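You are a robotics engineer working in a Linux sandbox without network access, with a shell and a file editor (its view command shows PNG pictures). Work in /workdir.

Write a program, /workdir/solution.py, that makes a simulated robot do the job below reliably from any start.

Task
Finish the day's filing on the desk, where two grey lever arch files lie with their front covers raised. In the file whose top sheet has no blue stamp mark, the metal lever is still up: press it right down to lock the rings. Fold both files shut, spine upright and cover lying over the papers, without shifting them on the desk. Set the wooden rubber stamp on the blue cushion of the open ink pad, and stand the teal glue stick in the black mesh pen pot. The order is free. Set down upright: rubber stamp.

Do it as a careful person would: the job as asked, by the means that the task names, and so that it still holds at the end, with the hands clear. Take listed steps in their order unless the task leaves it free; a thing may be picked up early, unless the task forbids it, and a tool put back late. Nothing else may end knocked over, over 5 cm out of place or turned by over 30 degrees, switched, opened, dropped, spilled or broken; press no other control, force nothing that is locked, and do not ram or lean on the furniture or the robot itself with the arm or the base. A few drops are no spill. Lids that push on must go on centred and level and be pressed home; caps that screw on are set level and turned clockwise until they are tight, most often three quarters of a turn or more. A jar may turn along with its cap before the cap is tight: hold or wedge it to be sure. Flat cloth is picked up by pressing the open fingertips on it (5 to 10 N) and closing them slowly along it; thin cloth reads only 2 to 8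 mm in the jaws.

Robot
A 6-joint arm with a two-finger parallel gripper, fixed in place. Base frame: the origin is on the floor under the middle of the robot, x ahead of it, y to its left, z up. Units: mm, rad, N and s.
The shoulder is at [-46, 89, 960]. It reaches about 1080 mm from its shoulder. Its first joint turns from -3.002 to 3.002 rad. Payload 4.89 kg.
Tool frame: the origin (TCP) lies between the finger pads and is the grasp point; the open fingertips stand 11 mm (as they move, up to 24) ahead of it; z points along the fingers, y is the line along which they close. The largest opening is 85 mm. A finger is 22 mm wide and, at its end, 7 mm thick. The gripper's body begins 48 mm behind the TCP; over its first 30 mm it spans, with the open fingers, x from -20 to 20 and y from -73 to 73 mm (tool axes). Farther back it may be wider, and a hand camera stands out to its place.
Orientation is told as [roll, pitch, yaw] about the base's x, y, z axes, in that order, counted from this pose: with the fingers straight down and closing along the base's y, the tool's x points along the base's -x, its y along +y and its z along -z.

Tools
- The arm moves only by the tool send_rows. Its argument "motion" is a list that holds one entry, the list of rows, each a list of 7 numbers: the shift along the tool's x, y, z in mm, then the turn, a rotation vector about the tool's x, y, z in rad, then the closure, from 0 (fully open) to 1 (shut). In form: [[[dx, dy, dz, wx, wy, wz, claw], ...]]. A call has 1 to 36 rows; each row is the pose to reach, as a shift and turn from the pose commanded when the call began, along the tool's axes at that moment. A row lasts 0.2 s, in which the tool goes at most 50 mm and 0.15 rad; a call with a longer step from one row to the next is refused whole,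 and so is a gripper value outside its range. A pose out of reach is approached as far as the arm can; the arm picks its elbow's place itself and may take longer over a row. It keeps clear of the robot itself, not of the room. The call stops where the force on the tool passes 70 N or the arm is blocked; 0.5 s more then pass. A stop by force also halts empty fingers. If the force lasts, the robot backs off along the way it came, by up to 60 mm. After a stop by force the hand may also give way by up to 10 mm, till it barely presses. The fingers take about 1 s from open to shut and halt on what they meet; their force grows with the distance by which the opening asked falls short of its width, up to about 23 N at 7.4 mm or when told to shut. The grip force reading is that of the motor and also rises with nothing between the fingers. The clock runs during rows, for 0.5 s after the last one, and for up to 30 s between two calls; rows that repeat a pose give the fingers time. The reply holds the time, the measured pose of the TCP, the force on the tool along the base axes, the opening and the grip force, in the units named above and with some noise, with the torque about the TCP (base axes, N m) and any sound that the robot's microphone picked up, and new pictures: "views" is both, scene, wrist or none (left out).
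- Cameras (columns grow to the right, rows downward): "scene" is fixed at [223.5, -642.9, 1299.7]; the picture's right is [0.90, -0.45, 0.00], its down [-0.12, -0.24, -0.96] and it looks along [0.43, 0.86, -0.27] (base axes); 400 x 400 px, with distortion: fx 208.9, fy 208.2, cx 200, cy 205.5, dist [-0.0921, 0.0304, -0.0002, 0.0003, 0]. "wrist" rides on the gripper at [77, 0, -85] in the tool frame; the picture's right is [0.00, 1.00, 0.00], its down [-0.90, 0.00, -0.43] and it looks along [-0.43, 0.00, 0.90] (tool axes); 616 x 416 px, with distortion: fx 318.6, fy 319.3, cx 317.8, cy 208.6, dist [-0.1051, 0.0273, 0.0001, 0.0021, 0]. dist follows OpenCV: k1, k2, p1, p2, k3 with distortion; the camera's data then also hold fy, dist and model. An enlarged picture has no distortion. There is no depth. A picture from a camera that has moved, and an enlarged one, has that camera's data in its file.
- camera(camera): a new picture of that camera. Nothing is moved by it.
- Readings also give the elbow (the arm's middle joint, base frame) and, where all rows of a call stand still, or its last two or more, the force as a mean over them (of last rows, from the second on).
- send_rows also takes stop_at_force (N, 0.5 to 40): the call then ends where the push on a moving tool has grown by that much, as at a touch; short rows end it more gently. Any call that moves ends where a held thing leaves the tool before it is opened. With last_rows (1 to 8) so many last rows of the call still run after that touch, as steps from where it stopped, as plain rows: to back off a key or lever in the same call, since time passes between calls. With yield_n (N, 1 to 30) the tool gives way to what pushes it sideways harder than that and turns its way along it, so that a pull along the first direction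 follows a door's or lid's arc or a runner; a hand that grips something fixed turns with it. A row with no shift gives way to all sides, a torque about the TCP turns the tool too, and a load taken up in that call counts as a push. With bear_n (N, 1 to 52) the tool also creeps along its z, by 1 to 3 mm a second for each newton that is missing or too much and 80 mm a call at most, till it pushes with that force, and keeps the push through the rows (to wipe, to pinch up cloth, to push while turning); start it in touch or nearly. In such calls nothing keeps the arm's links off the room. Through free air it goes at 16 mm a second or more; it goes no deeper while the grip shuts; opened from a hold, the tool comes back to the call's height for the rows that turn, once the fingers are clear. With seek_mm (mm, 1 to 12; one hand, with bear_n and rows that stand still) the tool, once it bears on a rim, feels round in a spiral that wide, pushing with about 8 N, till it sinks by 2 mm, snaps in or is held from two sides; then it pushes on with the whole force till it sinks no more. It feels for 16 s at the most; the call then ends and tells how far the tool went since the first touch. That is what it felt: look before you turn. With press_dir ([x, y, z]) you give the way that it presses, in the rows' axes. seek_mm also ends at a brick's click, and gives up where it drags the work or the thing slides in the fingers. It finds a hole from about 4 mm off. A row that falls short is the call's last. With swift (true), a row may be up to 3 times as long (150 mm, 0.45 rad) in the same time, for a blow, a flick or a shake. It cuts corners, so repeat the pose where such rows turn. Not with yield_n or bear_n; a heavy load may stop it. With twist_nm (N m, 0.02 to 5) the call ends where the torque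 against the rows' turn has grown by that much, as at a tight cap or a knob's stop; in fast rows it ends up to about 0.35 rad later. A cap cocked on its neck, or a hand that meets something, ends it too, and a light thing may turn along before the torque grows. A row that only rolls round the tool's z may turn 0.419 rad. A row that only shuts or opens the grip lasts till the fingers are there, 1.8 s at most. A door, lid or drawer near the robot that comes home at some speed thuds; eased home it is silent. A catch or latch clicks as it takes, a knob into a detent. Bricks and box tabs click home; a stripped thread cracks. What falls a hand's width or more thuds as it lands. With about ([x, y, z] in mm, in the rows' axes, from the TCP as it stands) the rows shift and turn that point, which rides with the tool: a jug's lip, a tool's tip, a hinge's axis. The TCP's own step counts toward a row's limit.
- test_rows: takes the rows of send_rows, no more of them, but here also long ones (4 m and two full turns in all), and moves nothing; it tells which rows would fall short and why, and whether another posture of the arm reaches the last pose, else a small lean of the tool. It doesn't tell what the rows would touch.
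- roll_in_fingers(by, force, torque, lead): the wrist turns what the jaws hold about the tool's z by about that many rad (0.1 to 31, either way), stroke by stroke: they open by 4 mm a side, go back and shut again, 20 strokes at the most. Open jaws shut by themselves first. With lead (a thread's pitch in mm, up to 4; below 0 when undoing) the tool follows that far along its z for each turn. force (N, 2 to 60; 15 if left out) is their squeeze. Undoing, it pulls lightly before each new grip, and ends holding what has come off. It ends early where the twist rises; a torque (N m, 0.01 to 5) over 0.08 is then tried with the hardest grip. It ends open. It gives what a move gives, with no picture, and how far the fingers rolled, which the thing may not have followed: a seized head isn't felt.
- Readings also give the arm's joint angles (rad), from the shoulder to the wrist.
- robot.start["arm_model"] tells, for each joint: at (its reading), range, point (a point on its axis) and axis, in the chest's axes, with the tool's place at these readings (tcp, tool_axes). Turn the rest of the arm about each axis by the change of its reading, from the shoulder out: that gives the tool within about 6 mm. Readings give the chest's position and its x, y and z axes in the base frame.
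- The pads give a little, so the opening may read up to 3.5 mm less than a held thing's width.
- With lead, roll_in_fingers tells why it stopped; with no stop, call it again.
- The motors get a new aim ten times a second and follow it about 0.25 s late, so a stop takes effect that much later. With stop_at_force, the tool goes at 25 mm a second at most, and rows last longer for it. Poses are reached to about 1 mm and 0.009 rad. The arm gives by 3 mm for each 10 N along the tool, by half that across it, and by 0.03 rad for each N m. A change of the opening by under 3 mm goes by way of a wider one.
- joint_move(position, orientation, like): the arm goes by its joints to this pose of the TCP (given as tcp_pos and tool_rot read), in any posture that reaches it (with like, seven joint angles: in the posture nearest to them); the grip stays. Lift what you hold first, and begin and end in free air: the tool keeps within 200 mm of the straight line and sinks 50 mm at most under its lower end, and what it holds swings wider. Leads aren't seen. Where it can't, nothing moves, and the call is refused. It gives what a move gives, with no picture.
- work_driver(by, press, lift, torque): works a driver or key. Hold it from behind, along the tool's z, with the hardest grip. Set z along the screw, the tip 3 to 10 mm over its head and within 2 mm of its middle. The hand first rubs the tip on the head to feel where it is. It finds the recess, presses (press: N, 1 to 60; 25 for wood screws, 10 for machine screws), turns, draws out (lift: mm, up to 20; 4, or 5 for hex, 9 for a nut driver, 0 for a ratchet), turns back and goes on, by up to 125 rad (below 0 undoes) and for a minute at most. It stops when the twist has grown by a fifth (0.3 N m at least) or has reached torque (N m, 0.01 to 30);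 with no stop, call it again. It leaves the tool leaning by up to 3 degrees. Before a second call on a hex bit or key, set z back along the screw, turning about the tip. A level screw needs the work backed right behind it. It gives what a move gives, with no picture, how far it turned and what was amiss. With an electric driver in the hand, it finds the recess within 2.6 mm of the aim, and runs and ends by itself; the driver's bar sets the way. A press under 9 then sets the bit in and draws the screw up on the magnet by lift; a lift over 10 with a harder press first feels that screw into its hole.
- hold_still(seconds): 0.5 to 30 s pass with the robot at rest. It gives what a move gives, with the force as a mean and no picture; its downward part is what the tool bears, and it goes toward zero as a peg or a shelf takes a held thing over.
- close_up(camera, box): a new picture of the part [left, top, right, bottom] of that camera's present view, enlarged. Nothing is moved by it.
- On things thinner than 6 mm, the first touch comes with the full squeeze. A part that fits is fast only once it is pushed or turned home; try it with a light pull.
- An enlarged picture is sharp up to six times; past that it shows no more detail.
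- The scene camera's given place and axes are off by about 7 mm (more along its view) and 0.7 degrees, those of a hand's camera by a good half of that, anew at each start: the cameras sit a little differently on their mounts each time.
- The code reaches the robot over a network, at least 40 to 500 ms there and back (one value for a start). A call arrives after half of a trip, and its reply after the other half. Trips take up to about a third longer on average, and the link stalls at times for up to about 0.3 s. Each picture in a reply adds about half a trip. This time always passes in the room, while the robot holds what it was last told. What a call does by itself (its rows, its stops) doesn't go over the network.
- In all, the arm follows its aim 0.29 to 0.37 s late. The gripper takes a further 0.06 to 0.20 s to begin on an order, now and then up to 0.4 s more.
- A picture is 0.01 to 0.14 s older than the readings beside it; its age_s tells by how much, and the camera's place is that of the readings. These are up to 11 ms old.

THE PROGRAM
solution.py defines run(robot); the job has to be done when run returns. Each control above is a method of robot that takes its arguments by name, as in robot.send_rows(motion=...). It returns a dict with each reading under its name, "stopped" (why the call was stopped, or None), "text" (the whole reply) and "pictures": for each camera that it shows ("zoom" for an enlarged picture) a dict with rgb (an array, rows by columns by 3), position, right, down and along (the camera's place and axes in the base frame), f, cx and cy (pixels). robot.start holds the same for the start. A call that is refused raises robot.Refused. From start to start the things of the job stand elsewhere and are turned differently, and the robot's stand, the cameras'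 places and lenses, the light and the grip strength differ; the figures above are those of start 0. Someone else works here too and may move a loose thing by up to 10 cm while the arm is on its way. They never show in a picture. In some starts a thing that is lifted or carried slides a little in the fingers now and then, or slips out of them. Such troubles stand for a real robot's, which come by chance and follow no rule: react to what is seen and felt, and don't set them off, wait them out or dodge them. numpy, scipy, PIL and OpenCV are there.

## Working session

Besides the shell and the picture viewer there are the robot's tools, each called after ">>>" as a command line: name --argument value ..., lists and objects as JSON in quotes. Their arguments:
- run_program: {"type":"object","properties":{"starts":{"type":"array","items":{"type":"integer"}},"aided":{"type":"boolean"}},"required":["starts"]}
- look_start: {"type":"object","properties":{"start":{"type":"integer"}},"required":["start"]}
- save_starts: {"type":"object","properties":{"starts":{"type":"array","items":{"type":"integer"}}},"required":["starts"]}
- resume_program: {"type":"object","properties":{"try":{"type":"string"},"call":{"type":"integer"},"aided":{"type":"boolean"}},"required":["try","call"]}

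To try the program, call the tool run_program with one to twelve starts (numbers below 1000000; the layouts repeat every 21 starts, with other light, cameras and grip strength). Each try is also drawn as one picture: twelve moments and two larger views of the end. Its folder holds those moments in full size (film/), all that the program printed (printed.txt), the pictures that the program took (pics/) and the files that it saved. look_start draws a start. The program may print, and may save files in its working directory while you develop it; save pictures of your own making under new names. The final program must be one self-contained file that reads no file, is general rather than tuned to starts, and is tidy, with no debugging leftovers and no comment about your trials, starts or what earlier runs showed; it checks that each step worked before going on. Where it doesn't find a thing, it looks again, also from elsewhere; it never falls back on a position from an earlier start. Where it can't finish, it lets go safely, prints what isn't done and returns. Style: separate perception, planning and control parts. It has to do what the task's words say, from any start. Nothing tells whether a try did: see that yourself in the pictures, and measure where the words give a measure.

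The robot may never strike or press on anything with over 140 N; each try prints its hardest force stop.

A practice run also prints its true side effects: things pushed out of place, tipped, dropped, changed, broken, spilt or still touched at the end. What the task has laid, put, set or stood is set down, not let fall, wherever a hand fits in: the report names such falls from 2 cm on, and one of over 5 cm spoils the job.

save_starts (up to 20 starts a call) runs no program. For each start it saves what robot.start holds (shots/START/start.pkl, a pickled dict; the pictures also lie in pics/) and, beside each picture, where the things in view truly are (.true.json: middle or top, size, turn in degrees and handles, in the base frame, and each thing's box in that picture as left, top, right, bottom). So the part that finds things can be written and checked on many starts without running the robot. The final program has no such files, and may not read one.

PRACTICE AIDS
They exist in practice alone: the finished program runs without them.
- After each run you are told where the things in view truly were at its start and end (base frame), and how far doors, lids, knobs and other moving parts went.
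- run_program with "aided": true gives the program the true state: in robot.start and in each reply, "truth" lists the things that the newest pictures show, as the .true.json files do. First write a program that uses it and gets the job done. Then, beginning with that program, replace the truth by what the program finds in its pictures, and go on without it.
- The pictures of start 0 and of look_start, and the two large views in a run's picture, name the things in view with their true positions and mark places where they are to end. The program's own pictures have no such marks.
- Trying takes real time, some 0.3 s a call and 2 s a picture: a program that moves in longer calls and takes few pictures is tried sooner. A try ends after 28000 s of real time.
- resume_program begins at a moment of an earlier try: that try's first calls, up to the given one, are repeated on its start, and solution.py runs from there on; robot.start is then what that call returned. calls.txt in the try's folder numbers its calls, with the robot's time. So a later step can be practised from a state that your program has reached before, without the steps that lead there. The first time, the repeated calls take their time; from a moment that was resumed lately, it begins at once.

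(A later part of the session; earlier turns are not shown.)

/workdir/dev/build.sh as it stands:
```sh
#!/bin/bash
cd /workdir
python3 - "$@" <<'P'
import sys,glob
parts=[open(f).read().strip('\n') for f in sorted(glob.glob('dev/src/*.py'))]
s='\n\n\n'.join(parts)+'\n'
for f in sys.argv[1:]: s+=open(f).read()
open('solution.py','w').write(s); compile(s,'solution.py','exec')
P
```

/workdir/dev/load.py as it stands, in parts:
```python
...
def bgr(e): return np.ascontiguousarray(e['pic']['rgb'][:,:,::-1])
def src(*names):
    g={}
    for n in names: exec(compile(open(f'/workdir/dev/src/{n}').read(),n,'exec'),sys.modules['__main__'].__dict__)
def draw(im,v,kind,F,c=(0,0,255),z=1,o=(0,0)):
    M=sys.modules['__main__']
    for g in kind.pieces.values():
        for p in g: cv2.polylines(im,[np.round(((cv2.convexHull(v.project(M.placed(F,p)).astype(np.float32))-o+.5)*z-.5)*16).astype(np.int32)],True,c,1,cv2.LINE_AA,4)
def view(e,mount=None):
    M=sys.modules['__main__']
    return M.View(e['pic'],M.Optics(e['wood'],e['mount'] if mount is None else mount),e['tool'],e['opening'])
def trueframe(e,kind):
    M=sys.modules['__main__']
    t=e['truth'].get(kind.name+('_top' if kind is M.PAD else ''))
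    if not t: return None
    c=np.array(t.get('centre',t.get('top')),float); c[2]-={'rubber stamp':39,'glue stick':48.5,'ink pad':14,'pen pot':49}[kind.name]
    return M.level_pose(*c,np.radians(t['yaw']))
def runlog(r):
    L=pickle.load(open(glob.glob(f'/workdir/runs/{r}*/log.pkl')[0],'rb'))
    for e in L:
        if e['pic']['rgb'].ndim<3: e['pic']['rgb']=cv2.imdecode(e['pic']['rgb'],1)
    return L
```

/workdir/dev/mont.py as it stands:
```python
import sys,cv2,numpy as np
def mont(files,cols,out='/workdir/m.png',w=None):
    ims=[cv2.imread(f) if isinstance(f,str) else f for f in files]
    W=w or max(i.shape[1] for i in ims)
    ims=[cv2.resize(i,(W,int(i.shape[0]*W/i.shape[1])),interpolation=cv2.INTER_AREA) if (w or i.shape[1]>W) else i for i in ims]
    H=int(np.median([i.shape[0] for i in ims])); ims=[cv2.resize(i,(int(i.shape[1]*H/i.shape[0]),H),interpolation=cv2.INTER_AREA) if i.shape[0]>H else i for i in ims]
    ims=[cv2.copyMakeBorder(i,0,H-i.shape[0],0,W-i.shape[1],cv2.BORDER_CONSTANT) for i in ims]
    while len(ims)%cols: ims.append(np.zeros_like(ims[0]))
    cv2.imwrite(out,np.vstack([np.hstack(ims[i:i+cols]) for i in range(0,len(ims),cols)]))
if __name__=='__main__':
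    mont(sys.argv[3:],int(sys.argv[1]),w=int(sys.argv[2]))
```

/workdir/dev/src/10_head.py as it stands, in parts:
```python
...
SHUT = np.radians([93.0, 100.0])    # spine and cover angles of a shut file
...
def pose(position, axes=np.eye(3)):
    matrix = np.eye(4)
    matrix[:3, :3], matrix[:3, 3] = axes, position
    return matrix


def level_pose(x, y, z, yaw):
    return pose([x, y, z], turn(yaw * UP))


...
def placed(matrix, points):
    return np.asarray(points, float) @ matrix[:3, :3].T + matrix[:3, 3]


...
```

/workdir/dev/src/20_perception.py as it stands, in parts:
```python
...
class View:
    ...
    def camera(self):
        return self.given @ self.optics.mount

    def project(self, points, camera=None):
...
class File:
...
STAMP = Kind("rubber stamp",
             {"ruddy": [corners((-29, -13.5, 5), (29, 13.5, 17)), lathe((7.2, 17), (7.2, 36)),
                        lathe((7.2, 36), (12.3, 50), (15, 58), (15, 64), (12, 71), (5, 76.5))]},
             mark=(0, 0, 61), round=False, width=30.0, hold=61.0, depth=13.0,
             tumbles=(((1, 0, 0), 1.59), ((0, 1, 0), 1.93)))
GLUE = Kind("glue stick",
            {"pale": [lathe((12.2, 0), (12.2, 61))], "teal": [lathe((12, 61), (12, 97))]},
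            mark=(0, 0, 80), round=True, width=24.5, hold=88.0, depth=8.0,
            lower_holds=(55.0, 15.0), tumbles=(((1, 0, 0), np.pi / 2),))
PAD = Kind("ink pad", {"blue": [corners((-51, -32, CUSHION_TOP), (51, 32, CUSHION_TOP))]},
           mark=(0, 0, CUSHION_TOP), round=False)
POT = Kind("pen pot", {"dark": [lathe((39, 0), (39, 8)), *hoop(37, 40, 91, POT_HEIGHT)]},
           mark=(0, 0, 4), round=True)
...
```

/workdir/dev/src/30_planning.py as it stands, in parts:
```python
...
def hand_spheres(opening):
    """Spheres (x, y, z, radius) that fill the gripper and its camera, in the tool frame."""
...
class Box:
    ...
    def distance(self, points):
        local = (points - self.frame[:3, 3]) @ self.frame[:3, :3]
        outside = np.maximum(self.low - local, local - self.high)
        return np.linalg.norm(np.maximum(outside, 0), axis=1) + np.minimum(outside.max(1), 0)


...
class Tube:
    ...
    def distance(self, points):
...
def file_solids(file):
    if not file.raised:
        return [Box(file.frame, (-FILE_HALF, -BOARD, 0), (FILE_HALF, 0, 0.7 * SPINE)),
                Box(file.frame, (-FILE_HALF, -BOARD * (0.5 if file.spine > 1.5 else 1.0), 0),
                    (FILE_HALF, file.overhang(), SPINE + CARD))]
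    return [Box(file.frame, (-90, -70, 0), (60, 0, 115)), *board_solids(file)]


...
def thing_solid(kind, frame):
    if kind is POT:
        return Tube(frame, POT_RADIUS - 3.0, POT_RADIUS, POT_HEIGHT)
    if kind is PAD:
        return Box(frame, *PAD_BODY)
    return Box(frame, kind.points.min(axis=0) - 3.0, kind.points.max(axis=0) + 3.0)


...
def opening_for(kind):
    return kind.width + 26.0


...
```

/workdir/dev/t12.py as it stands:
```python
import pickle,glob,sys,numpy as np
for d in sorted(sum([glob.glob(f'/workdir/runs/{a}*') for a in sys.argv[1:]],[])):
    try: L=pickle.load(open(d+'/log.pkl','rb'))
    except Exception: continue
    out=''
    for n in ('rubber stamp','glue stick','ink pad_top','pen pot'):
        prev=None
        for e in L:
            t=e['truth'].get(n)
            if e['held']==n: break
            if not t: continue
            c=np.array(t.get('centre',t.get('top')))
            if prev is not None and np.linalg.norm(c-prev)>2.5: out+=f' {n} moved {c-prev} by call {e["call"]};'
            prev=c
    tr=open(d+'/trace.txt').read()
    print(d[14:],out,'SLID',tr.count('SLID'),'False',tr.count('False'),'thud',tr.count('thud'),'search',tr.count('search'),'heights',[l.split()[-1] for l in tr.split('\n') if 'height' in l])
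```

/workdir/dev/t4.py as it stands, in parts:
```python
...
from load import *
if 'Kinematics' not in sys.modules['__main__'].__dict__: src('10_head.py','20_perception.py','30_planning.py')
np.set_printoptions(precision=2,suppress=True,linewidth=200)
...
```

>>> run_program --starts '[53,56,57,58]' --aided true

```text
start 53: the program ran to its end; ended at 971 s after 589 calls; force stops 0; side effects: none; picture: runs/023_start53/film.png
truly, at the start (base frame, mm): voucher file lever middle [447.0, -714.0, 814.0], turned to 68.0 degrees (shut 0.0, open 68.0); voucher file spine middle [502.0, -663.0, 751.0], turned to 0.0 degrees (shut 90.0, open 0.0); bill file spine middle [979.0, -186.0, 751.0], turned to 0.0 degrees (shut 90.0, open 0.0); rubber stamp middle [547.0, -449.0, 789.0], turned 13.0 degrees; ink pad top [590.0, -613.0, 764.0], turned -32.0 degrees; glue stick middle [707.0, -509.0, 798.0], turned -123.0 degrees; pen pot middle [778.0, -693.0, 799.0], turned 78.0 degrees
truly, at the end (base frame, mm): voucher file spine middle [477.0, -690.0, 787.0], turned to 91.0 degrees (shut 90.0, open 0.0); bill file spine middle [955.0, -213.0, 787.0], turned to 90.7 degrees (shut 90.0, open 0.0); rubber stamp middle [588.0, -613.0, 803.0], turned 159.0 degrees; ink pad top [591.0, -612.0, 764.0], turned -33.0 degrees; glue stick middle [771.0, -674.0, 802.0], turned 87.0 degrees; pen pot middle [778.0, -693.0, 799.0], turned 78.0 degrees; ink pad middle [611.0, -582.0, 758.0], turned -33.0 degrees; voucher file arches middle [457.0, -705.0, 787.0], turned to -0.0 degrees (shut 0.0, open 25.0); voucher file cover middle [375.0, -786.0, 788.0], turned to 102.5 degrees (shut 101.0, open 0.0)
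truly, parts that move: voucher file lever turns from 0 (shut) to 68 (open) degrees: 68 at the start, -0 to 68 on the way, -0 at the end; voucher file spine turns from 90 (shut) to 0 (open) degrees: 0 at the start, 0 to 91 on the way, 91 at the end; bill file spine turns from 90 (shut) to 0 (open) degrees: 0 at the start, 0 to 90.8 on the way, 90.7 at the end; bill file cover turns from 101 (shut) to 0 (open) degrees: 108 at the start, 101.8 to 108 on the way, 102.1 at the end; bill file arches turns from 0 (shut) to 25 (open) degrees: -0 at the start, -0 to -0 on the way, -0 at the end; bill file lever turns from 0 (shut) to 68 (open) degrees: -0 at the start, -0 to -0 on the way, -0 at the end; voucher file cover turns from 101 (shut) to 0 (open) degrees: 108 at the start, 101.6 to 108 on the way, 102.5 at the end; voucher file arches turns from 0 (shut) to 25 (open) degrees: 24 at the start, -0 to 24 on the way, -0 at the end
[301 538s]  TROUBLE put_away the glue stick is not between the fingers
[329 579s]  TROUBLE put_away the glue stick is not between the fingers
[359 620s]  draw_out glue stick
[391 676s]  TROUBLE put_away something has been moved
[419 720s]  TROUBLE put_away the glue stick is not between the fingers
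[437 743s]  draw_out glue stick
[472 805s]  TROUBLE put_away the glue stick is not between the fingers
[556 926s]  TROUBLE put_away the glue stick was not found
[562 933s]  TROUBLE put_away the glue stick was not found
[568 940s]  TROUBLE put_away the glue stick was not found
Not done: putting the glue stick to the pen pot (the glue stick was not found)

start 56: the program ran to its end; ended at 958 s after 614 calls; force stops 0; side effects: none; picture: runs/023_start56/film.png
truly, at the start (base frame, mm): voucher file spine middle [774.0, -64.0, 751.0], turned to 0.0 degrees (shut 90.0, open 0.0); bill file spine middle [774.0, 653.0, 751.0], turned to 0.0 degrees (shut 90.0, open 0.0); rubber stamp middle [687.0, 57.0, 789.0], turned 143.0 degrees; ink pad top [916.0, 51.0, 764.0], turned -76.0 degrees; glue stick middle [692.0, 235.0, 798.0], turned 124.0 degrees; pen pot middle [987.0, 221.0, 799.0], turned 171.0 degrees; voucher file cover middle [770.0, -73.0, 887.0], turned to 108.0 degrees (shut 101.0, open 0.0); voucher file middle [770.0, -240.0, 776.0], turned -90.0 degrees; cash voucher middle [769.0, -238.0, 753.0], its own corners [[620.0, -143.0, 753.0], [621.0, -353.0, 753.0], [918.0, -352.0, 753.0], [917.0, -142.0, 753.0]], 100% lying open; cash voucher middle [772.0, -237.0, 753.0], its own corners [[625.0, -139.0, 753.0], [622.0, -349.0, 753.0], [919.0, -354.0, 753.0], [922.0, -144.0, 753.0]], 100% lying open; cash voucher middle [775.0, -239.0, 754.0], its own corners [[629.0, -142.0, 753.0], [626.0, -352.0, 753.0], [923.0, -357.0, 753.0], [926.0, -147.0, 753.0]], 100% lying open
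truly, at the end (base frame, mm): voucher file spine middle [776.0, -101.0, 787.0], turned to 92.0 degrees (shut 90.0, open 0.0); bill file spine middle [776.0, 616.0, 787.0], turned to 92.5 degrees (shut 90.0, open 0.0); rubber stamp middle [916.0, 51.0, 803.0], turned 105.0 degrees; ink pad top [916.0, 51.0, 764.0], turned -76.0 degrees; glue stick middle [942.0, 200.0, 802.0], turned -163.0 degrees; pen pot middle [942.0, 204.0, 799.0], turned -179.0 degrees; ink pad middle [951.0, 60.0, 758.0], turned -76.0 degrees
truly, parts that move: voucher file spine turns from 90 (shut) to 0 (open) degrees: 0 at the start, 0 to 92 on the way, 92 at the end; bill file spine turns from 90 (shut) to 0 (open) degrees: 0 at the start, 0 to 92.8 on the way, 92.5 at the end; voucher file cover turns from 101 (shut) to 0 (open) degrees: 108 at the start, 101.5 to 108 on the way, 101.5 at the end; voucher file lever turns from 0 (shut) to 68 (open) degrees: 68 at the start, -0 to 68 on the way, -0 at the end; bill file cover turns from 101 (shut) to 0 (open) degrees: 108 at the start, 100 to 108 on the way, 100.3 at the end; bill file arches turns from 0 (shut) to 25 (open) degrees: -0 at the start, -0 to -0 on the way, -0 at the end; bill file lever turns from 0 (shut) to 68 (open) degrees: -0 at the start, -0 to -0 on the way, -0 at the end; voucher file arches turns from 0 (shut) to 25 (open) degrees: 24 at the start, -0 to 24 on the way, -0 at the end
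[287 450s]  draw_out glue stick
[313 500s]  draw_out glue stick
[350 561s]  draw_out glue stick
[387 622s]  draw_out glue stick
[413 672s]  draw_out glue stick
[443 727s]  TROUBLE put_away something has been moved
[508 811s]  TROUBLE put_away stopped in row 13: the held thing left the tool; the commanded pose is now the me
[539 854s]  TROUBLE put_away stopped in row 23: the held thing left the tool; the commanded pose is now the me

start 57: the program ran to its end; ended at 1337 s after 833 calls; force stops 0; side effects: none; picture: runs/023_start57/film.png
truly, at the start (base frame, mm): voucher file spine middle [431.0, -663.0, 751.0], turned to 0.0 degrees (shut 90.0, open 0.0); bill file spine middle [856.0, -238.0, 751.0], turned to 0.0 degrees (shut 90.0, open 0.0); rubber stamp middle [468.0, -516.0, 789.0], turned 77.0 degrees; ink pad top [713.0, -725.0, 764.0], turned 16.0 degrees; glue stick middle [552.0, -439.0, 798.0], turned -111.0 degrees; pen pot middle [579.0, -590.0, 799.0], turned -62.0 degrees
truly, at the end (base frame, mm): voucher file spine middle [406.0, -692.0, 786.0], turned to 94.3 degrees (shut 90.0, open 0.0); bill file spine middle [833.0, -266.0, 787.0], turned to 91.5 degrees (shut 90.0, open 0.0); rubber stamp middle [714.0, -725.0, 803.0], turned 178.0 degrees; ink pad top [714.0, -724.0, 764.0], turned 14.0 degrees; glue stick middle [571.0, -592.0, 802.0], turned -123.0 degrees; pen pot middle [572.0, -592.0, 799.0], turned -65.0 degrees; voucher file arches middle [387.0, -705.0, 787.0], turned to 0.0 degrees (shut 0.0, open 25.0); ink pad middle [705.0, -689.0, 758.0], turned 14.0 degrees; bill file cover middle [731.0, -363.0, 789.0], turned to 101.3 degrees (shut 101.0, open 0.0)
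truly, parts that move: voucher file spine turns from 90 (shut) to 0 (open) degrees: 0 at the start, 0 to 94.3 on the way, 94.3 at the end; bill file spine turns from 90 (shut) to 0 (open) degrees: 0 at the start, 0 to 92.8 on the way, 91.5 at the end; bill file cover turns from 101 (shut) to 0 (open) degrees: 108 at the start, 100 to 108 on the way, 101.3 at the end; bill file arches turns from 0 (shut) to 25 (open) degrees: -0 at the start, -0 to -0 on the way, -0 at the end; bill file lever turns from 0 (shut) to 68 (open) degrees: -0 at the start, -0 to -0 on the way, -0 at the end; voucher file cover turns from 101 (shut) to 0 (open) degrees: 108 at the start, 99.2 to 108 on the way, 99.2 at the end; voucher file arches turns from 0 (shut) to 25 (open) degrees: 24 at the start, -0 to 24 on the way, 0 at the end; voucher file lever turns from 0 (shut) to 68 (open) degrees: 68 at the start, -0 to 68 on the way, -0 at the end
[222 382s]  TROUBLE put_away the fingers met something at the rubber stamp
[248 427s]  TROUBLE put_away the fingers met something at the rubber stamp
[267 455s]  draw_out rubber stamp
[298 507s]  TROUBLE put_away the fingers met something at the rubber stamp
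[324 551s]  TROUBLE put_away the fingers met something at the rubber stamp
[343 580s]  draw_out rubber stamp
[374 630s]  TROUBLE put_away the fingers met something at the rubber stamp
[466 762s]  draw_out glue stick
[526 865s]  draw_out glue stick
[550 905s]  draw_out glue stick
[608 1001s]  TROUBLE put_away something has been moved
[633 1033s]  TROUBLE put_away something has been moved
[651 1054s]  draw_out glue stick
[682 1108s]  TROUBLE put_away the fingers met something at the glue stick
[708 1152s]  TROUBLE put_away the fingers met something at the glue stick
[727 1180s]  draw_out glue stick
[758 1229s]  TROUBLE put_away something has been moved

start 58: the program ran to its end; ended at 845 s after 524 calls; force stops 0; side effects: stamp tipped; stamp was dropped, not set down; rubber stamp was let fall 5 cm into its place; picture: runs/023_start58/film.png
truly, at the start (base frame, mm): voucher file spine middle [674.0, -164.0, 751.0], turned to 0.0 degrees (shut 90.0, open 0.0); bill file spine middle [674.0, 512.0, 751.0], turned to 0.0 degrees (shut 90.0, open 0.0); rubber stamp middle [617.0, 56.0, 789.0], turned 20.0 degrees; ink pad top [726.0, -20.0, 764.0], turned 3.0 degrees; glue stick middle [551.0, -67.0, 798.0], turned -53.0 degrees; pen pot middle [903.0, -31.0, 799.0], turned -109.0 degrees; voucher file cover middle [670.0, -173.0, 887.0], turned to 108.0 degrees (shut 101.0, open 0.0); stamped bill middle [663.0, 330.0, 753.0], its own corners [[524.0, 438.0, 753.0], [515.0, 234.0, 753.0], [797.0, 229.0, 753.0], [811.0, 427.0, 753.0]], 100% lying open; filed bill middle [665.0, 340.0, 753.0], its own corners [[524.0, 438.0, 753.0], [517.0, 232.0, 753.0], [805.0, 222.0, 753.0], [812.0, 428.0, 753.0]], 100% lying open; ink pad middle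 [724.0, 16.0, 758.0], turned 3.0 degrees; bill file middle [670.0, 335.0, 776.0], turned -90.0 degrees; bill file cover middle [670.0, 502.0, 888.0], turned to 108.0 degrees (shut 101.0, open 0.0)
truly, at the end (base frame, mm): voucher file spine middle [674.0, -200.0, 787.0], turned to 91.0 degrees (shut 90.0, open 0.0); bill file spine middle [676.0, 474.0, 787.0], turned to 92.2 degrees (shut 90.0, open 0.0); rubber stamp middle [592.0, -39.0, 766.0], turned -71.0 degrees; ink pad top [726.0, -20.0, 764.0], turned 3.0 degrees; glue stick middle [904.0, -33.0, 802.0], turned 120.0 degrees; pen pot middle [903.0, -32.0, 799.0], turned -109.0 degrees; ink pad middle [724.0, 16.0, 758.0], turned 3.0 degrees; voucher file arches middle [671.0, -224.0, 787.0], turned to -0.0 degrees (shut 0.0, open 25.0)
truly, parts that move: voucher file spine turns from 90 (shut) to 0 (open) degrees: 0 at the start, 0 to 91 on the way, 91 at the end; bill file spine turns from 90 (shut) to 0 (open) degrees: 0 at the start, 0 to 92.2 on the way, 92.2 at the end; voucher file cover turns from 101 (shut) to 0 (open) degrees: 108 at the start, 102.5 to 108 on the way, 102.5 at the end; bill file cover turns from 101 (shut) to 0 (open) degrees: 108 at the start, 100.6 to 108 on the way, 100.6 at the end; voucher file lever turns from 0 (shut) to 68 (open) degrees: 68 at the start, -0 to 68 on the way, -0 at the end; bill file arches turns from 0 (shut) to 25 (open) degrees: -0 at the start, -0 to -0 on the way, -0 at the end; bill file lever turns from 0 (shut) to 68 (open) degrees: -0 at the start, -0 to -0 on the way, -0 at the end; voucher file arches turns from 0 (shut) to 25 (open) degrees: 24 at the start, -0 to 24 on the way, -0 at the end
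[180 300s]  draw_out rubber stamp
[181 306s]   TROUBLE draw_out no clear way was found
[181 306s]  TROUBLE put_away no clear way was found
[191 316s]  draw_out rubber stamp
[192 321s]   TROUBLE draw_out no clear way was found
[192 321s]  TROUBLE put_away no clear way was found
[202 331s]  draw_out rubber stamp
[203 336s]   TROUBLE draw_out no clear way was found
[203 336s]  TROUBLE put_away no clear way was found
[213 346s]  draw_out rubber stamp
[214 352s]   TROUBLE draw_out no clear way was found
[214 352s]  TROUBLE put_away no clear way was found
[224 362s]  draw_out rubber stamp
[225 368s]   TROUBLE draw_out no clear way was found
[225 368s]  TROUBLE put_away no clear way was found
[235 378s]  draw_out rubber stamp
[236 384s]   TROUBLE draw_out no clear way was found
[236 384s]  TROUBLE put_away no clear way was found
[246 394s]  draw_out rubber stamp
[247 400s]   TROUBLE draw_out no clear way was found
[247 400s]  TROUBLE put_away no clear way was found
[257 410s]  draw_out rubber stamp
[258 416s]   TROUBLE draw_out no clear way was found
[258 416s]  TROUBLE put_away no clear way was found
[268 426s]  draw_out rubber stamp
[269 431s]   TROUBLE draw_out no clear way was found
[269 431s]  TROUBLE put_away no clear way was found
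[313 489s]  draw_out glue stick
[337 532s]  draw_out glue stick
[361 578s]  draw_out glue stick
[385 622s]  draw_out glue stick
Not done: putting the rubber stamp to the ink pad (no clear way was found)
```

```bash
cd /workdir; dev/build.sh; cat > dev/tr.sh <<'E'
#!/bin/bash
grep -E "INJECT|TROUBLE put_away|Not done|search|opening|draw_out|stop:|False|SLID|heard" /workdir/runs/$1*/trace.txt | awk '/INJECT/{f=1} f' | sed -E 's/stopped in row [0-9]+: the force on the tool changed by as much//; s/ +/ /g; s/ [0-9]+s\]/]/; s/rubber stamp/st/; s/glue stick/gl/; s/put_away //' | grep -v injected | cut -c1-130
E
chmod +x dev/tr.sh; dev/tr.sh 023_start53 | grep -v False | head -60; echo; dev/tr.sh 023_start58 | grep -v False | head -5
```

```text
[160] INJECT drop st [ 558.33 -518.74 855.83]
[161] heard: thud
[172] search st q0.92 s1.9 [ 515.6 -555.2 786.5] y29 t111 true [480.0, -574.0, 772.0] y-151.0 t108
[189] opening 31.6 tilt 21.0
[194] INJECT drop st [ 602.89 -574.67 821.17]
[207] search st q0.78 s2.2 [ 562.9 -515.8 780.2] y-2 t91 true [560.0, -560.0, 776.0] y180.0 t81
[225] opening 30.8 tilt 38.0
[235] stop: [ 598.1 -596. 835.2] [0.4, 1.0, 0.7]
[265] opening 25.0 tilt 37.0
[270] INJECT drop gl [ 712.36 -584.52 830.78]
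[283] search gl q1.28 s1.0 [ 710.2 -571. 776.2] y-118 t90 true [666.0, -549.0, 770.0] y60.0 t94
[301] TROUBLE the gl is not between the fingers
[311] search gl q1.27 s1.0 [ 709.5 -582.2 776.2] y-123 t90 true [667.0, -558.0, 770.0] y58.0 t94
[329] TROUBLE the gl is not between the fingers
[339] search gl q1.28 s1.0 [ 718.8 -578.7 776.2] y-121 t90 true [676.0, -555.0, 770.0] y56.0 t94
[351] search pen pot q0.88 s1.5 [ 779.5 -691.6 750. ] y0 t0 true [778.0, -693.0, 799.0] y78.0 t0
[359] draw_out gl
[376] search gl q1.28 s1.0 [ 718.8 -579.1 776.2] y-121 t90 true [676.0, -555.0, 770.0] y56.0 t94
[391] TROUBLE something has been moved
[401] search st q0.83 s1.2 [ 588.7 -614.9 764. ] y158 t0 true [587.0, -615.0, 803.0] y159.0 t0
[419] TROUBLE the gl is not between the fingers
[429] search gl q1.27 s1.0 [ 723.7 -582.8 776.2] y-123 t90 true [682.0, -558.0, 771.0] y54.0 t95
[437] draw_out gl
[454] search gl q1.28 s1.0 [ 723.5 -583. 776.2] y-123 t90 true [682.0, -558.0, 771.0] y54.0 t95
[472] TROUBLE the gl is not between the fingers
[482] search gl q1.12 s1.0 [ 733.8 -589.6 776.2] y-123 t90 true [691.0, -565.0, 771.0] y61.0 t80
[499] opening 24.7 tilt 37.0
[504] INJECT drop gl [ 849.48 -729.3 924.97]
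[516] search gl q-0.05 s1.0 [ 780.3 -747.5 766.2] y-174 t90 true [771.0, -674.0, 802.0] y87.0 t180
[524] search gl q0.15 s1.0 [ 828.2 -721.4 766.2] y-131 t90 true [771.0, -674.0, 802.0] y87.0 t180
[528] search gl q2.69 s0.0 [1042.2 -319.5 750. ] y0 t0 true [771.0, -674.0, 802.0] y87.0 t180
[532] search gl q2.42 s0.0 [820.3 -42. 750. ] y0 t0 true [771.0, -674.0, 802.0] y87.0 t180
[536] search gl q1.52 s0.0 [719.1 0.9 750. ] y0 t0 true [771.0, -674.0, 802.0] y87.0 t180
[540] search gl q3.59 s0.0 [1055.3 -116.6 762.2] y-136 t90 true [771.0, -674.0, 802.0] y87.0 t180
[552] search st q0.82 s1.2 [ 589.6 -613.2 764. ] y158 t0 true [588.0, -613.0, 803.0] y159.0 t0
[556] TROUBLE the gl was not found
[562] TROUBLE the gl was not found
[568] TROUBLE the gl was not found
Not done: putting the gl to the pen pot (the glue stick was not found)

[160] INJECT drop st [652.16 24.62 792.37]
[172] search st q0.97 s2.2 [631.6 -26. 766.2] y-72 t91 true [592.0, -39.0, 766.0] y-71.0 t89
[180] draw_out st
[181] TROUBLE draw_out no clear way was found
[181] TROUBLE no clear way was found
```

```bash
cd /workdir/dev; cat > t19.py <<'E'
from load import *
src('10_head.py','20_perception.py')
K={k.name:k for k in (STAMP,GLUE,PAD,POT)}
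ims=[]
for a in sys.argv[1:]:
    r,kn,calls=a.split(':'); k=STAMP if kn=='s' else GLUE; L=runlog(r)
    for c in map(int,calls.split(',')):
        e=min(L,key=lambda e:abs(e['call']-c)); v=view(e); t=e['truth'][k.name]; P=np.array(t['centre'],float); c=v.project(P)
        R=int(np.clip(319*85/np.linalg.norm(P-v.camera[:3,3]),50,200)); o=np.clip(np.round(c-R).astype(int),0,[616-2*R,416-2*R]); z=150/R
        im=cv2.resize(cv2.convertScaleAbs(bgr(e)[o[1]:o[1]+2*R,o[0]:o[0]+2*R],alpha=1.4),(300,300),interpolation=cv2.INTER_CUBIC)
        if k.name in e['things']: draw(im,v,k,e['things'][k.name],z=z,o=o)
        cv2.putText(im,f"{r[-2:]}/{e['call']}",(3,15),0,.5,(255,255,255),1); ims.append(im)
mont(ims,5)
E
python3 t19.py 023_start53:g:287,298,355,415,512,516 023_start58:s:176 023_start57:s:215,221,295; cd ..; dev/tr.sh 023_start57 | grep -v False | head -70
```

```text
[160] INJECT drop st [ 642.19 -632.78 859.12]
[161] heard: thud
[173] search st q0.52 s1.3 [ 599.2 -648. 750. ] y52 t0 true [592.0, -647.0, 790.0] y70.0 t30
[190] opening 30.9 tilt 0.0
[195] INJECT drop st [ 613.16 -677.87 807.08]
[207] search st q0.91 s2.2 [ 583.9 -686.4 766.2] y-103 t91 true [543.0, -677.0, 766.0] y77.0 t89
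[222] stop: [ 510.5 -670.2 777. ] [0.3, 0.1, -0.3]
[222] TROUBLE the fingers met something at the st
[233] search st q0.90 s2.1 [ 583.5 -686.3 766.2] y-103 t91 true [543.0, -677.0, 766.0] y77.0 t89
[248] stop: [ 510.2 -670. 777. ] [1.5, 0.3, -0.7]
[248] TROUBLE the fingers met something at the st
[259] search st q0.89 s2.1 [ 583.2 -687. 766.2] y-103 t91 true [543.0, -677.0, 766.0] y77.0 t89
[267] draw_out st
[272] stop: [ 524.8 -671.8 805.4] [0.0, 0.3, 0.7]
[283] search st q0.90 s2.1 [ 575. -682.3 766.2] y-102 t91 true [534.0, -674.0, 766.0] y78.0 t89
[298] stop: [ 501.2 -667.8 783.2] [0.7, 0.9, 0.0]
[298] TROUBLE the fingers met something at the st
[309] search st q0.90 s2.1 [ 574.2 -682.9 766.2] y-103 t91 true [534.0, -674.0, 766.0] y78.0 t89
[324] stop: [ 500.7 -668.1 783.9] [0.0, 0.2, -0.3]
[324] TROUBLE the fingers met something at the st
[335] search st q0.89 s2.1 [ 575.3 -683.3 766.2] y-103 t91 true [534.0, -674.0, 766.0] y78.0 t89
[343] draw_out st
[348] stop: [ 515.2 -670.3 805.3] [0.1, -0.6, 1.0]
[359] search st q0.90 s2.2 [ 562.5 -677. 766.2] y-103 t91 true [521.0, -667.0, 766.0] y77.0 t89
[374] stop: [ 488.9 -660.2 786.6] [0.7, 0.4, -0.2]
[374] TROUBLE the fingers met something at the st
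[385] search st q0.90 s2.1 [ 561.4 -677.1 766.2] y-104 t91 true [521.0, -667.0, 766.0] y77.0 t89
[403] opening 31.6 tilt 38.0
[413] stop: [ 714.2 -708.5 838.2] [0.4, 0.1, 0.7]
[441] opening 24.5 tilt 0.0
[446] INJECT drop gl [ 585.87 -565.96 859.43]
[458] search gl q1.00 s1.0 [ 602.4 -545.7 762.2] y60 t90 true [641.0, -569.0, 762.0] y60.0 t90
[466] draw_out gl
[471] stop: [ 677.4 -591.3 798.7] [-0.1, 0.3, 1.1]
[482] search gl q1.11 s1.0 [ 592.3 -533. 762.2] y60 t90 true [632.0, -556.0, 762.0] y60.0 t90
[500] opening 24.8 tilt 0.0
[505] INJECT drop gl [ 548.86 -534.95 905.08]
[506] heard: thud
[518] search gl q1.18 s1.0 [ 751.9 -593.7 762.2] y-85 t90 true [702.0, -598.0, 763.0] y-85.0 t90
[526] draw_out gl
[531] stop: [ 662.9 -602.2 798.3] [0.3, -1.1, 0.2]
[542] search gl q1.28 s1.0 [ 752.2 -590.7 762.2] y-88 t90 true [702.0, -593.0, 763.0] y92.0 t90
[550] draw_out gl
[555] stop: [ 664.1 -594. 798.1] [0.3, -0.2, 1.4]
[566] search gl q1.30 s1.0 [ 743.9 -586.6 762.2] y-88 t90 true [694.0, -588.0, 763.0] y92.0 t90
[583] opening 24.5 tilt 0.0
[592] stop: [ 410.1 -543.5 782.5] [0.2, 0.5, 0.7]
[608] TROUBLE something has been moved
[618] search ink pad q0.83 s0.6 [ 714. -724.1 750. ] y14 t0 true [714.0, -724.0, 764.0] y14.0 tNone
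[633] TROUBLE something has been moved
[643] search pen pot q0.93 s1.2 [ 574.3 -590.9 750. ] y0 t0 true [574.0, -591.0, 799.0] y-64.0 t0
[651] draw_out gl
[667] search gl q1.34 s1.0 [ 534.5 -627.9 762.2] y-102 t90 true [486.0, -618.0, 762.0] y78.0 t90
[682] stop: [ 436.4 -606.6 785.1] [0.3, 0.2, 0.3]
[682] TROUBLE the fingers met something at the gl
[693] search gl q1.36 s1.0 [ 534.3 -627.5 762.2] y-102 t90 true [486.0, -618.0, 762.0] y78.0 t90
[708] stop: [ 436.3 -607.6 784.7] [-0.8, 0.4, -0.3]
[708] TROUBLE the fingers met something at the gl
[719] search gl q1.36 s1.0 [ 534.1 -627.7 762.2] y-102 t90 true [486.0, -618.0, 762.0] y78.0 t90
[727] draw_out gl
[743] search gl q1.33 s1.0 [ 531.4 -624.5 762.2] y-142 t90 true [501.0, -587.0, 762.0] y38.0 t90
[758] TROUBLE something has been moved
[768] search ink pad q0.88 s0.6 [ 714.1 -724.1 750. ] y13 t0 true [714.0, -724.0, 764.0] y14.0 tNone
[785] opening 25.3 tilt 37.0
[795] stop: [ 563.5 -600.8 848.8] [0.3, 1.1, 0.8]
```

View /workdir/m.png

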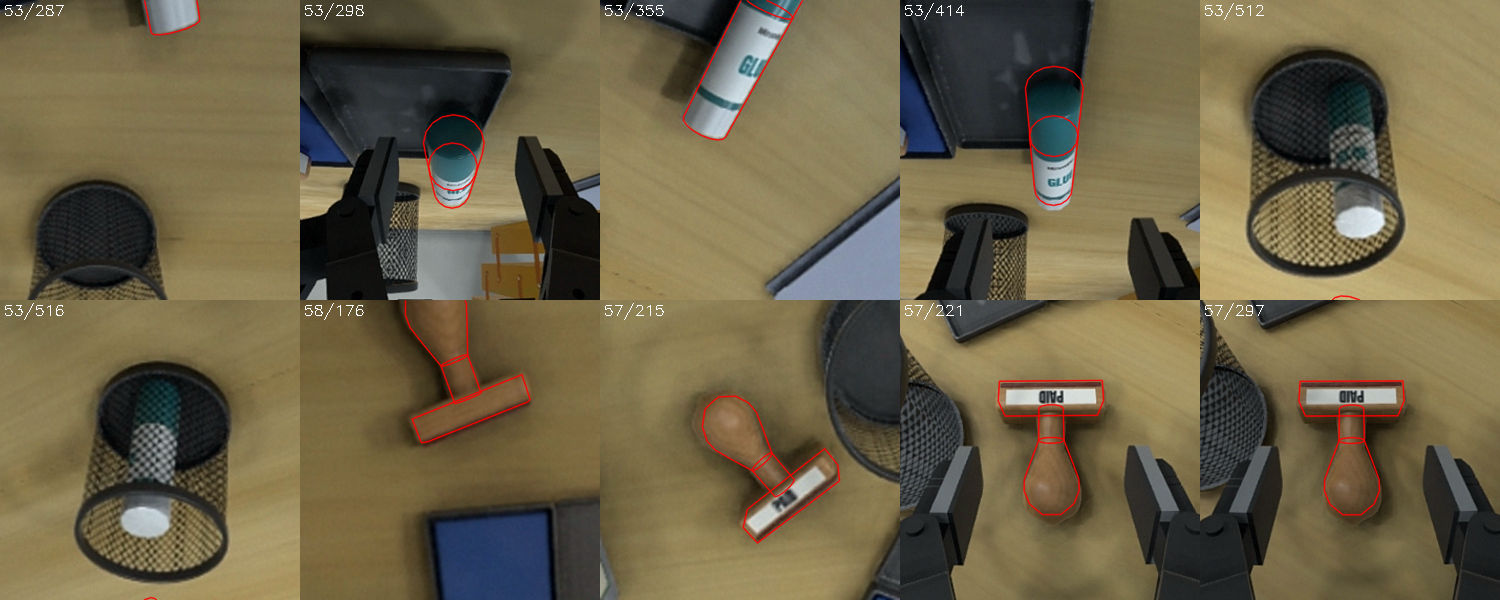

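```bash
cd /workdir/dev; ./tr.sh 023_start56 | grep -v False | sed -n '7,60p'; python3 t12.py 023_start56 | cut -c1-600; cat > t20.py <<'E'
from load import *
src('10_head.py','20_perception.py','30_planning.py')
np.set_printoptions(precision=1,suppress=True,linewidth=200)
L=runlog('023_start57'); F=File(level_pose(406.2,-687.8,751,-np.pi/4),*SHUT)
for c,p,k in ((222,[510.5,-670.2,777],STAMP),(298,[501.2,-667.8,783.2],STAMP),(374,[488.9,-660.2,786.6],STAMP),(682,[436.4,-606.6,785.1],GLUE)):
    e=[e for e in L if e['call']<c][-1]; T=pose(p,e['tool'][:3,:3]); S=hand_spheres(opening_for(k)); P=placed(T,S[:,:3])
    for n,sol in (('file',file_solids(F)[1]),('pot',thing_solid(POT,e['things']['pen pot']))):
        d=sol.distance(P)-S[:,3]; print(c,n,round(d.min(),1),S[d.argmin()],end=' | ')
    print('tilt',np.degrees(np.arccos(-T[2,2])).round())
E
python3 t20.py; grep "fit " ../runs/023_start57/trace.txt | head -8 | cut -c1-150
```

```text
[223] opening 30.1 tilt 0.0
[232] stop: [917.7 50.1 835.3] [0.1, 0.2, -0.1]
[261] opening 24.5 tilt 29.0
[266] INJECT drop gl [892.98 246.29 811.24]
[279] search gl q1.00 s1.0 [928.9 227.2 762.2] y145 t90 true [954.0, 264.0, 763.0] y-35.0 t90
[287] draw_out gl
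[293] stop: [975.8 299.7 797.8] [0.4, 0.9, 1.2]
[305] search gl q1.02 s1.0 [914.4 223.9 762.2] y144 t90 true [941.0, 261.0, 762.0] y-35.0 t90
[313] draw_out gl
[318] stop: [999.4 317.8 780. ] [-0.5, 0.2, 0.6]
[330] search gl q0.99 s1.0 [914.7 224.2 762.2] y145 t90 true [941.0, 261.0, 762.0] y-35.0 t90
[342] search pen pot q0.90 s1.3 [976.1 214.7 750. ] y0 t0 true [976.0, 215.0, 799.0] y174.0 t0
[350] draw_out gl
[356] stop: a [977.4 306.1 778.7] [0.2, -0.3, 2.1]
[367] search gl q1.00 s1.0 [905.6 225.1 762.2] y142 t90 true [933.0, 260.0, 762.0] y-39.0 t90
[379] search pen pot q0.92 s1.3 [957.2 204.1 750. ] y0 t0 true [956.0, 204.0, 799.0] y177.0 t0
[387] draw_out gl
[393] stop: [1002.1 294.8 783.5] [0.2, -0.7, 0.9]
[405] search gl q0.96 s1.0 [897.4 231.7 762.2] y135 t90 true [929.0, 264.0, 762.0] y-45.0 t90
[413] draw_out gl
[430] search gl q1.10 s1.0 [844.9 192.8 762.2] y137 t90 true [876.0, 227.0, 762.0] y-42.0 t90
[443] TROUBLE something has been moved
[453] search pen pot q0.90 s1.3 [942.6 204.5 750. ] y0 t0 true [942.0, 204.0, 799.0] y-179.0 t0
[470] opening 24.5 tilt 0.0
[475] INJECT drop gl [861.68 202.12 866.84]
[476] heard: thud
[487] search gl q1.25 s1.0 [809.5 158.6 762.2] y136 t90 true [843.0, 193.0, 763.0] y-43.0 t90
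[504] opening 24.9 tilt 0.0
[508] stop: stopped in row 13: the held thing left the tool; the command [746.7 48.2 814.7] [0.1, -0.3, 0.0]
[508] TROUBLE stopped in row 13: the held thing left the tool; the commanded pose is now the measured one
[518] search gl q1.01 s1.0 [733.5 59.2 762.2] y130 t90 true [767.0, 88.0, 763.0] y-50.0 t90
[535] opening 24.8 tilt 37.0
[539] stop: stopped in row 23: the held thing left the tool; the command [ 742. 112.7 1082.3] [-1.0, 0.2, 1.5]
[539] heard: thud
[539] TROUBLE stopped in row 23: the held thing left the tool; the commanded pose is now the measured one
[549] search gl q1.20 s1.0 [639.1 33.1 762.2] y130 t90 true [675.0, 63.0, 763.0] y130.0 t90
[566] opening 24.7 tilt 45.0
[576] stop: [930.6 194.6 854.6] [-0.1, 0.1, 1.3]
023_start56  pen pot moved [-11.  -6.   0.] by call 326; pen pot moved [-20. -11.   0.] by call 363; pen pot moved [-14.   0.   0.] by call 401; SLID 0 False 22 thud 3 search 18 heights ['72.0', '41.7', '72.0', '43.0']
222 file 8.3 [  0.  46. -50.  20.] | 222 pot 22.5 [  3.  -38.    8.    4.5] | tilt 46.0
298 file 3.3 [  0.  46. -50.  20.] | 298 pot 28.2 [  3.  -38.    8.    4.5] | tilt 46.0
374 file 0.1 [  0.  46. -50.  20.] | 374 pot 33.8 [  7.5 -31.5  15.5   3.5] | tilt 46.0
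682 file 2.1 [  0.   44.6 -50.   20. ] | 682 pot 72.5 [  7.5 -28.8  16.6   3.5] | tilt 45.0
[33 42s]   fit 8 [ 404. -685.  751.] [-45.    0.2 107.8] [ 828.  -259.4  751.2] [-44.9   0.1 108.4] [0.95 0.91] [ 0.54  2.88 -0.79]
[37 51s]   fit 1 [ 403.3 -684.7  750.9] [-44.9   0.  107.9] [0.99]
[37 51s]   fit 1 [ 400.  -686.8  751. ] [-45.   70.5 108. ] [0.64]
[37 51s]   fit 1 [ 400.9 -686.3  750.9] [-44.9  93.  100.5] [0.5]
[42 60s]   fit 1 [ 404.8 -682.9  751.1] [-45.    0.  107.8] [1.]
[53 81s]   fit 1 [ 404.9 -682.5  751.1] [-45.1   0.  107.9] [1.]
[63 103s]   fit 1 [ 403.3 -684.6  750.8] [-44.9   0.  107.9] [0.99]
[63 103s]   fit 1 [ 399.9 -686.9  750.9] [-45.1  70.5 108. ] [0.62]
```

```bash
cd /workdir/dev; cat > t21.py <<'E'
from load import *
src('10_head.py','20_perception.py')
L=runlog('023_start53'); ims=[]
for c in (298,414,355):
    e=min(L,key=lambda e:abs(e['call']-c)); v=view(e); F=e['things']['ink pad']; T=trueframe(e,PAD); F=pose(T[:3,3],F[:3,:3])
    c=v.project(placed(F,[0,60,0])); o=np.clip(np.round(c-[140,100]).astype(int),0,[616-280,416-200]); z=2.2
    im=cv2.resize(cv2.convertScaleAbs(bgr(e)[o[1]:o[1]+200,o[0]:o[0]+280],alpha=2.2),None,fx=z,fy=z,interpolation=cv2.INTER_CUBIC)
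    for h,col in ((0,(0,255,0)),(8,(0,255,255)),(16,(0,0,255))):
        for p in [(x,y,h) for x in (-56,56) for y in (-37,37,110)]:
            q=(v.project(placed(F,p))-o+.5)*z-.5; cv2.circle(im,tuple(np.round(q).astype(int)),2,col,-1)
    ims.append(im)
mont(ims,3)
E
python3 t21.py
```

```text
(no output)
```

View /workdir/m.png

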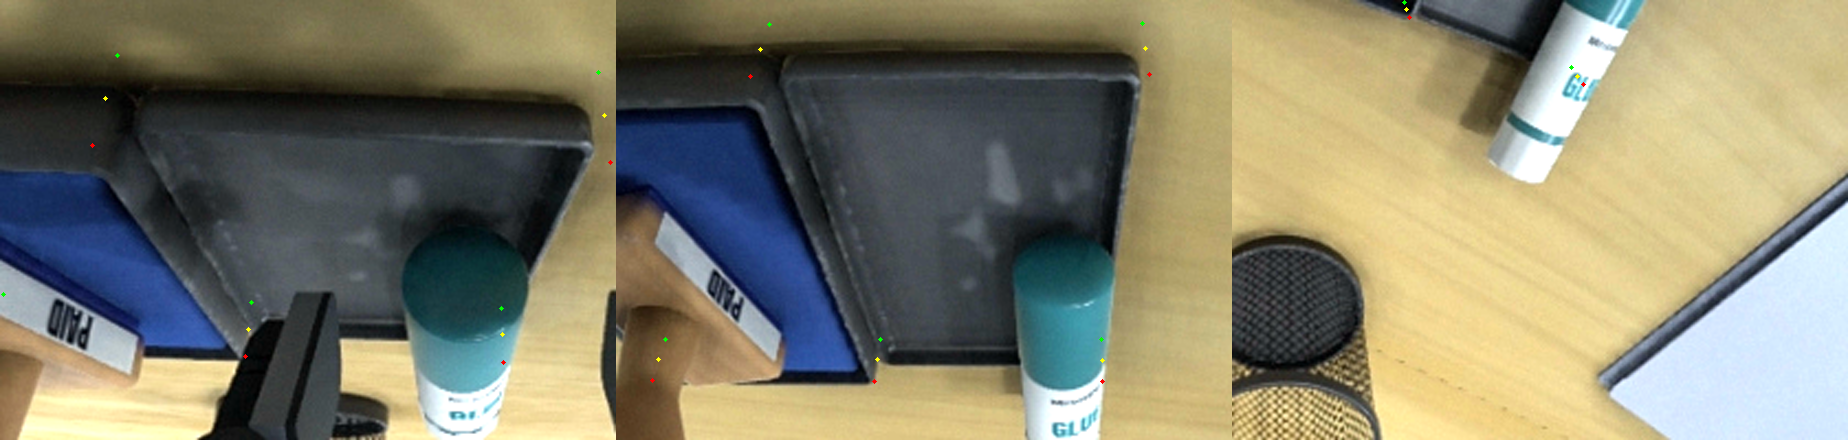

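```bash
cd /workdir; ls; ls dev dev/src; wc -l dev/src/*.py; cat dev/build.sh; cat dev/ed.py; ls runs | tail -30
```

```text
dev
m.png
m_scene.png
m_w1.png
m_w2.png
pics
runs
shots
show.py
solution.py
start0
dev:
build.sh
dbg.py
ed.py
inject.py
load.py
mont.py
src
t1.py
t10.py
t11.py
t12.py
t13.py
t14.py
t15.py
t16.py
t17.py
t18.py
t19.py
t2.py
t20.py
t21.py
t3.py
t4.py
t5.py
t6.py
t7.py
t8.py
t9.py
tr.sh
x1.py
x2.py
x3.py
x4.py
x5.py
x6.py
x7.py
x8.py
x9.py
xlib.py

dev/src:
10_head.py
20_perception.py
30_planning.py
40_control.py
50_task.py
  166 dev/src/10_head.py
  585 dev/src/20_perception.py
  499 dev/src/30_planning.py
  116 dev/src/40_control.py
  423 dev/src/50_task.py
 1789 total
#!/bin/bash
cd /workdir
python3 - "$@" <<'P'
import sys,glob
parts=[open(f).read().strip('\n') for f in sorted(glob.glob('dev/src/*.py'))]
s='\n\n\n'.join(parts)+'\n'
for f in sys.argv[1:]: s+=open(f).read()
open('solution.py','w').write(s); compile(s,'solution.py','exec')
P
def sub(f,a,b):
    p='/workdir/dev/src/'+{'h':'10_head.py','p':'20_perception.py','l':'30_planning.py','c':'40_control.py','t':'50_task.py'}[f]
    s=open(p).read(); assert s.count(a)==1,(f,a,s.count(a)); open(p,'w').write(s.replace(a,b))
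014_start13
014_start24
014_start28
015_start6
016_start1
016_start5
016_start6
017_start0
017_start12
017_start13
017_start19
017_start2
017_start9
018_start12
018_start45
018_start46
018_start49
018_start50
018_start52
019_start53
019_start56
019_start57
019_start58
020_start58
021_start56
022_start56
023_start53
023_start56
023_start57
023_start58
```

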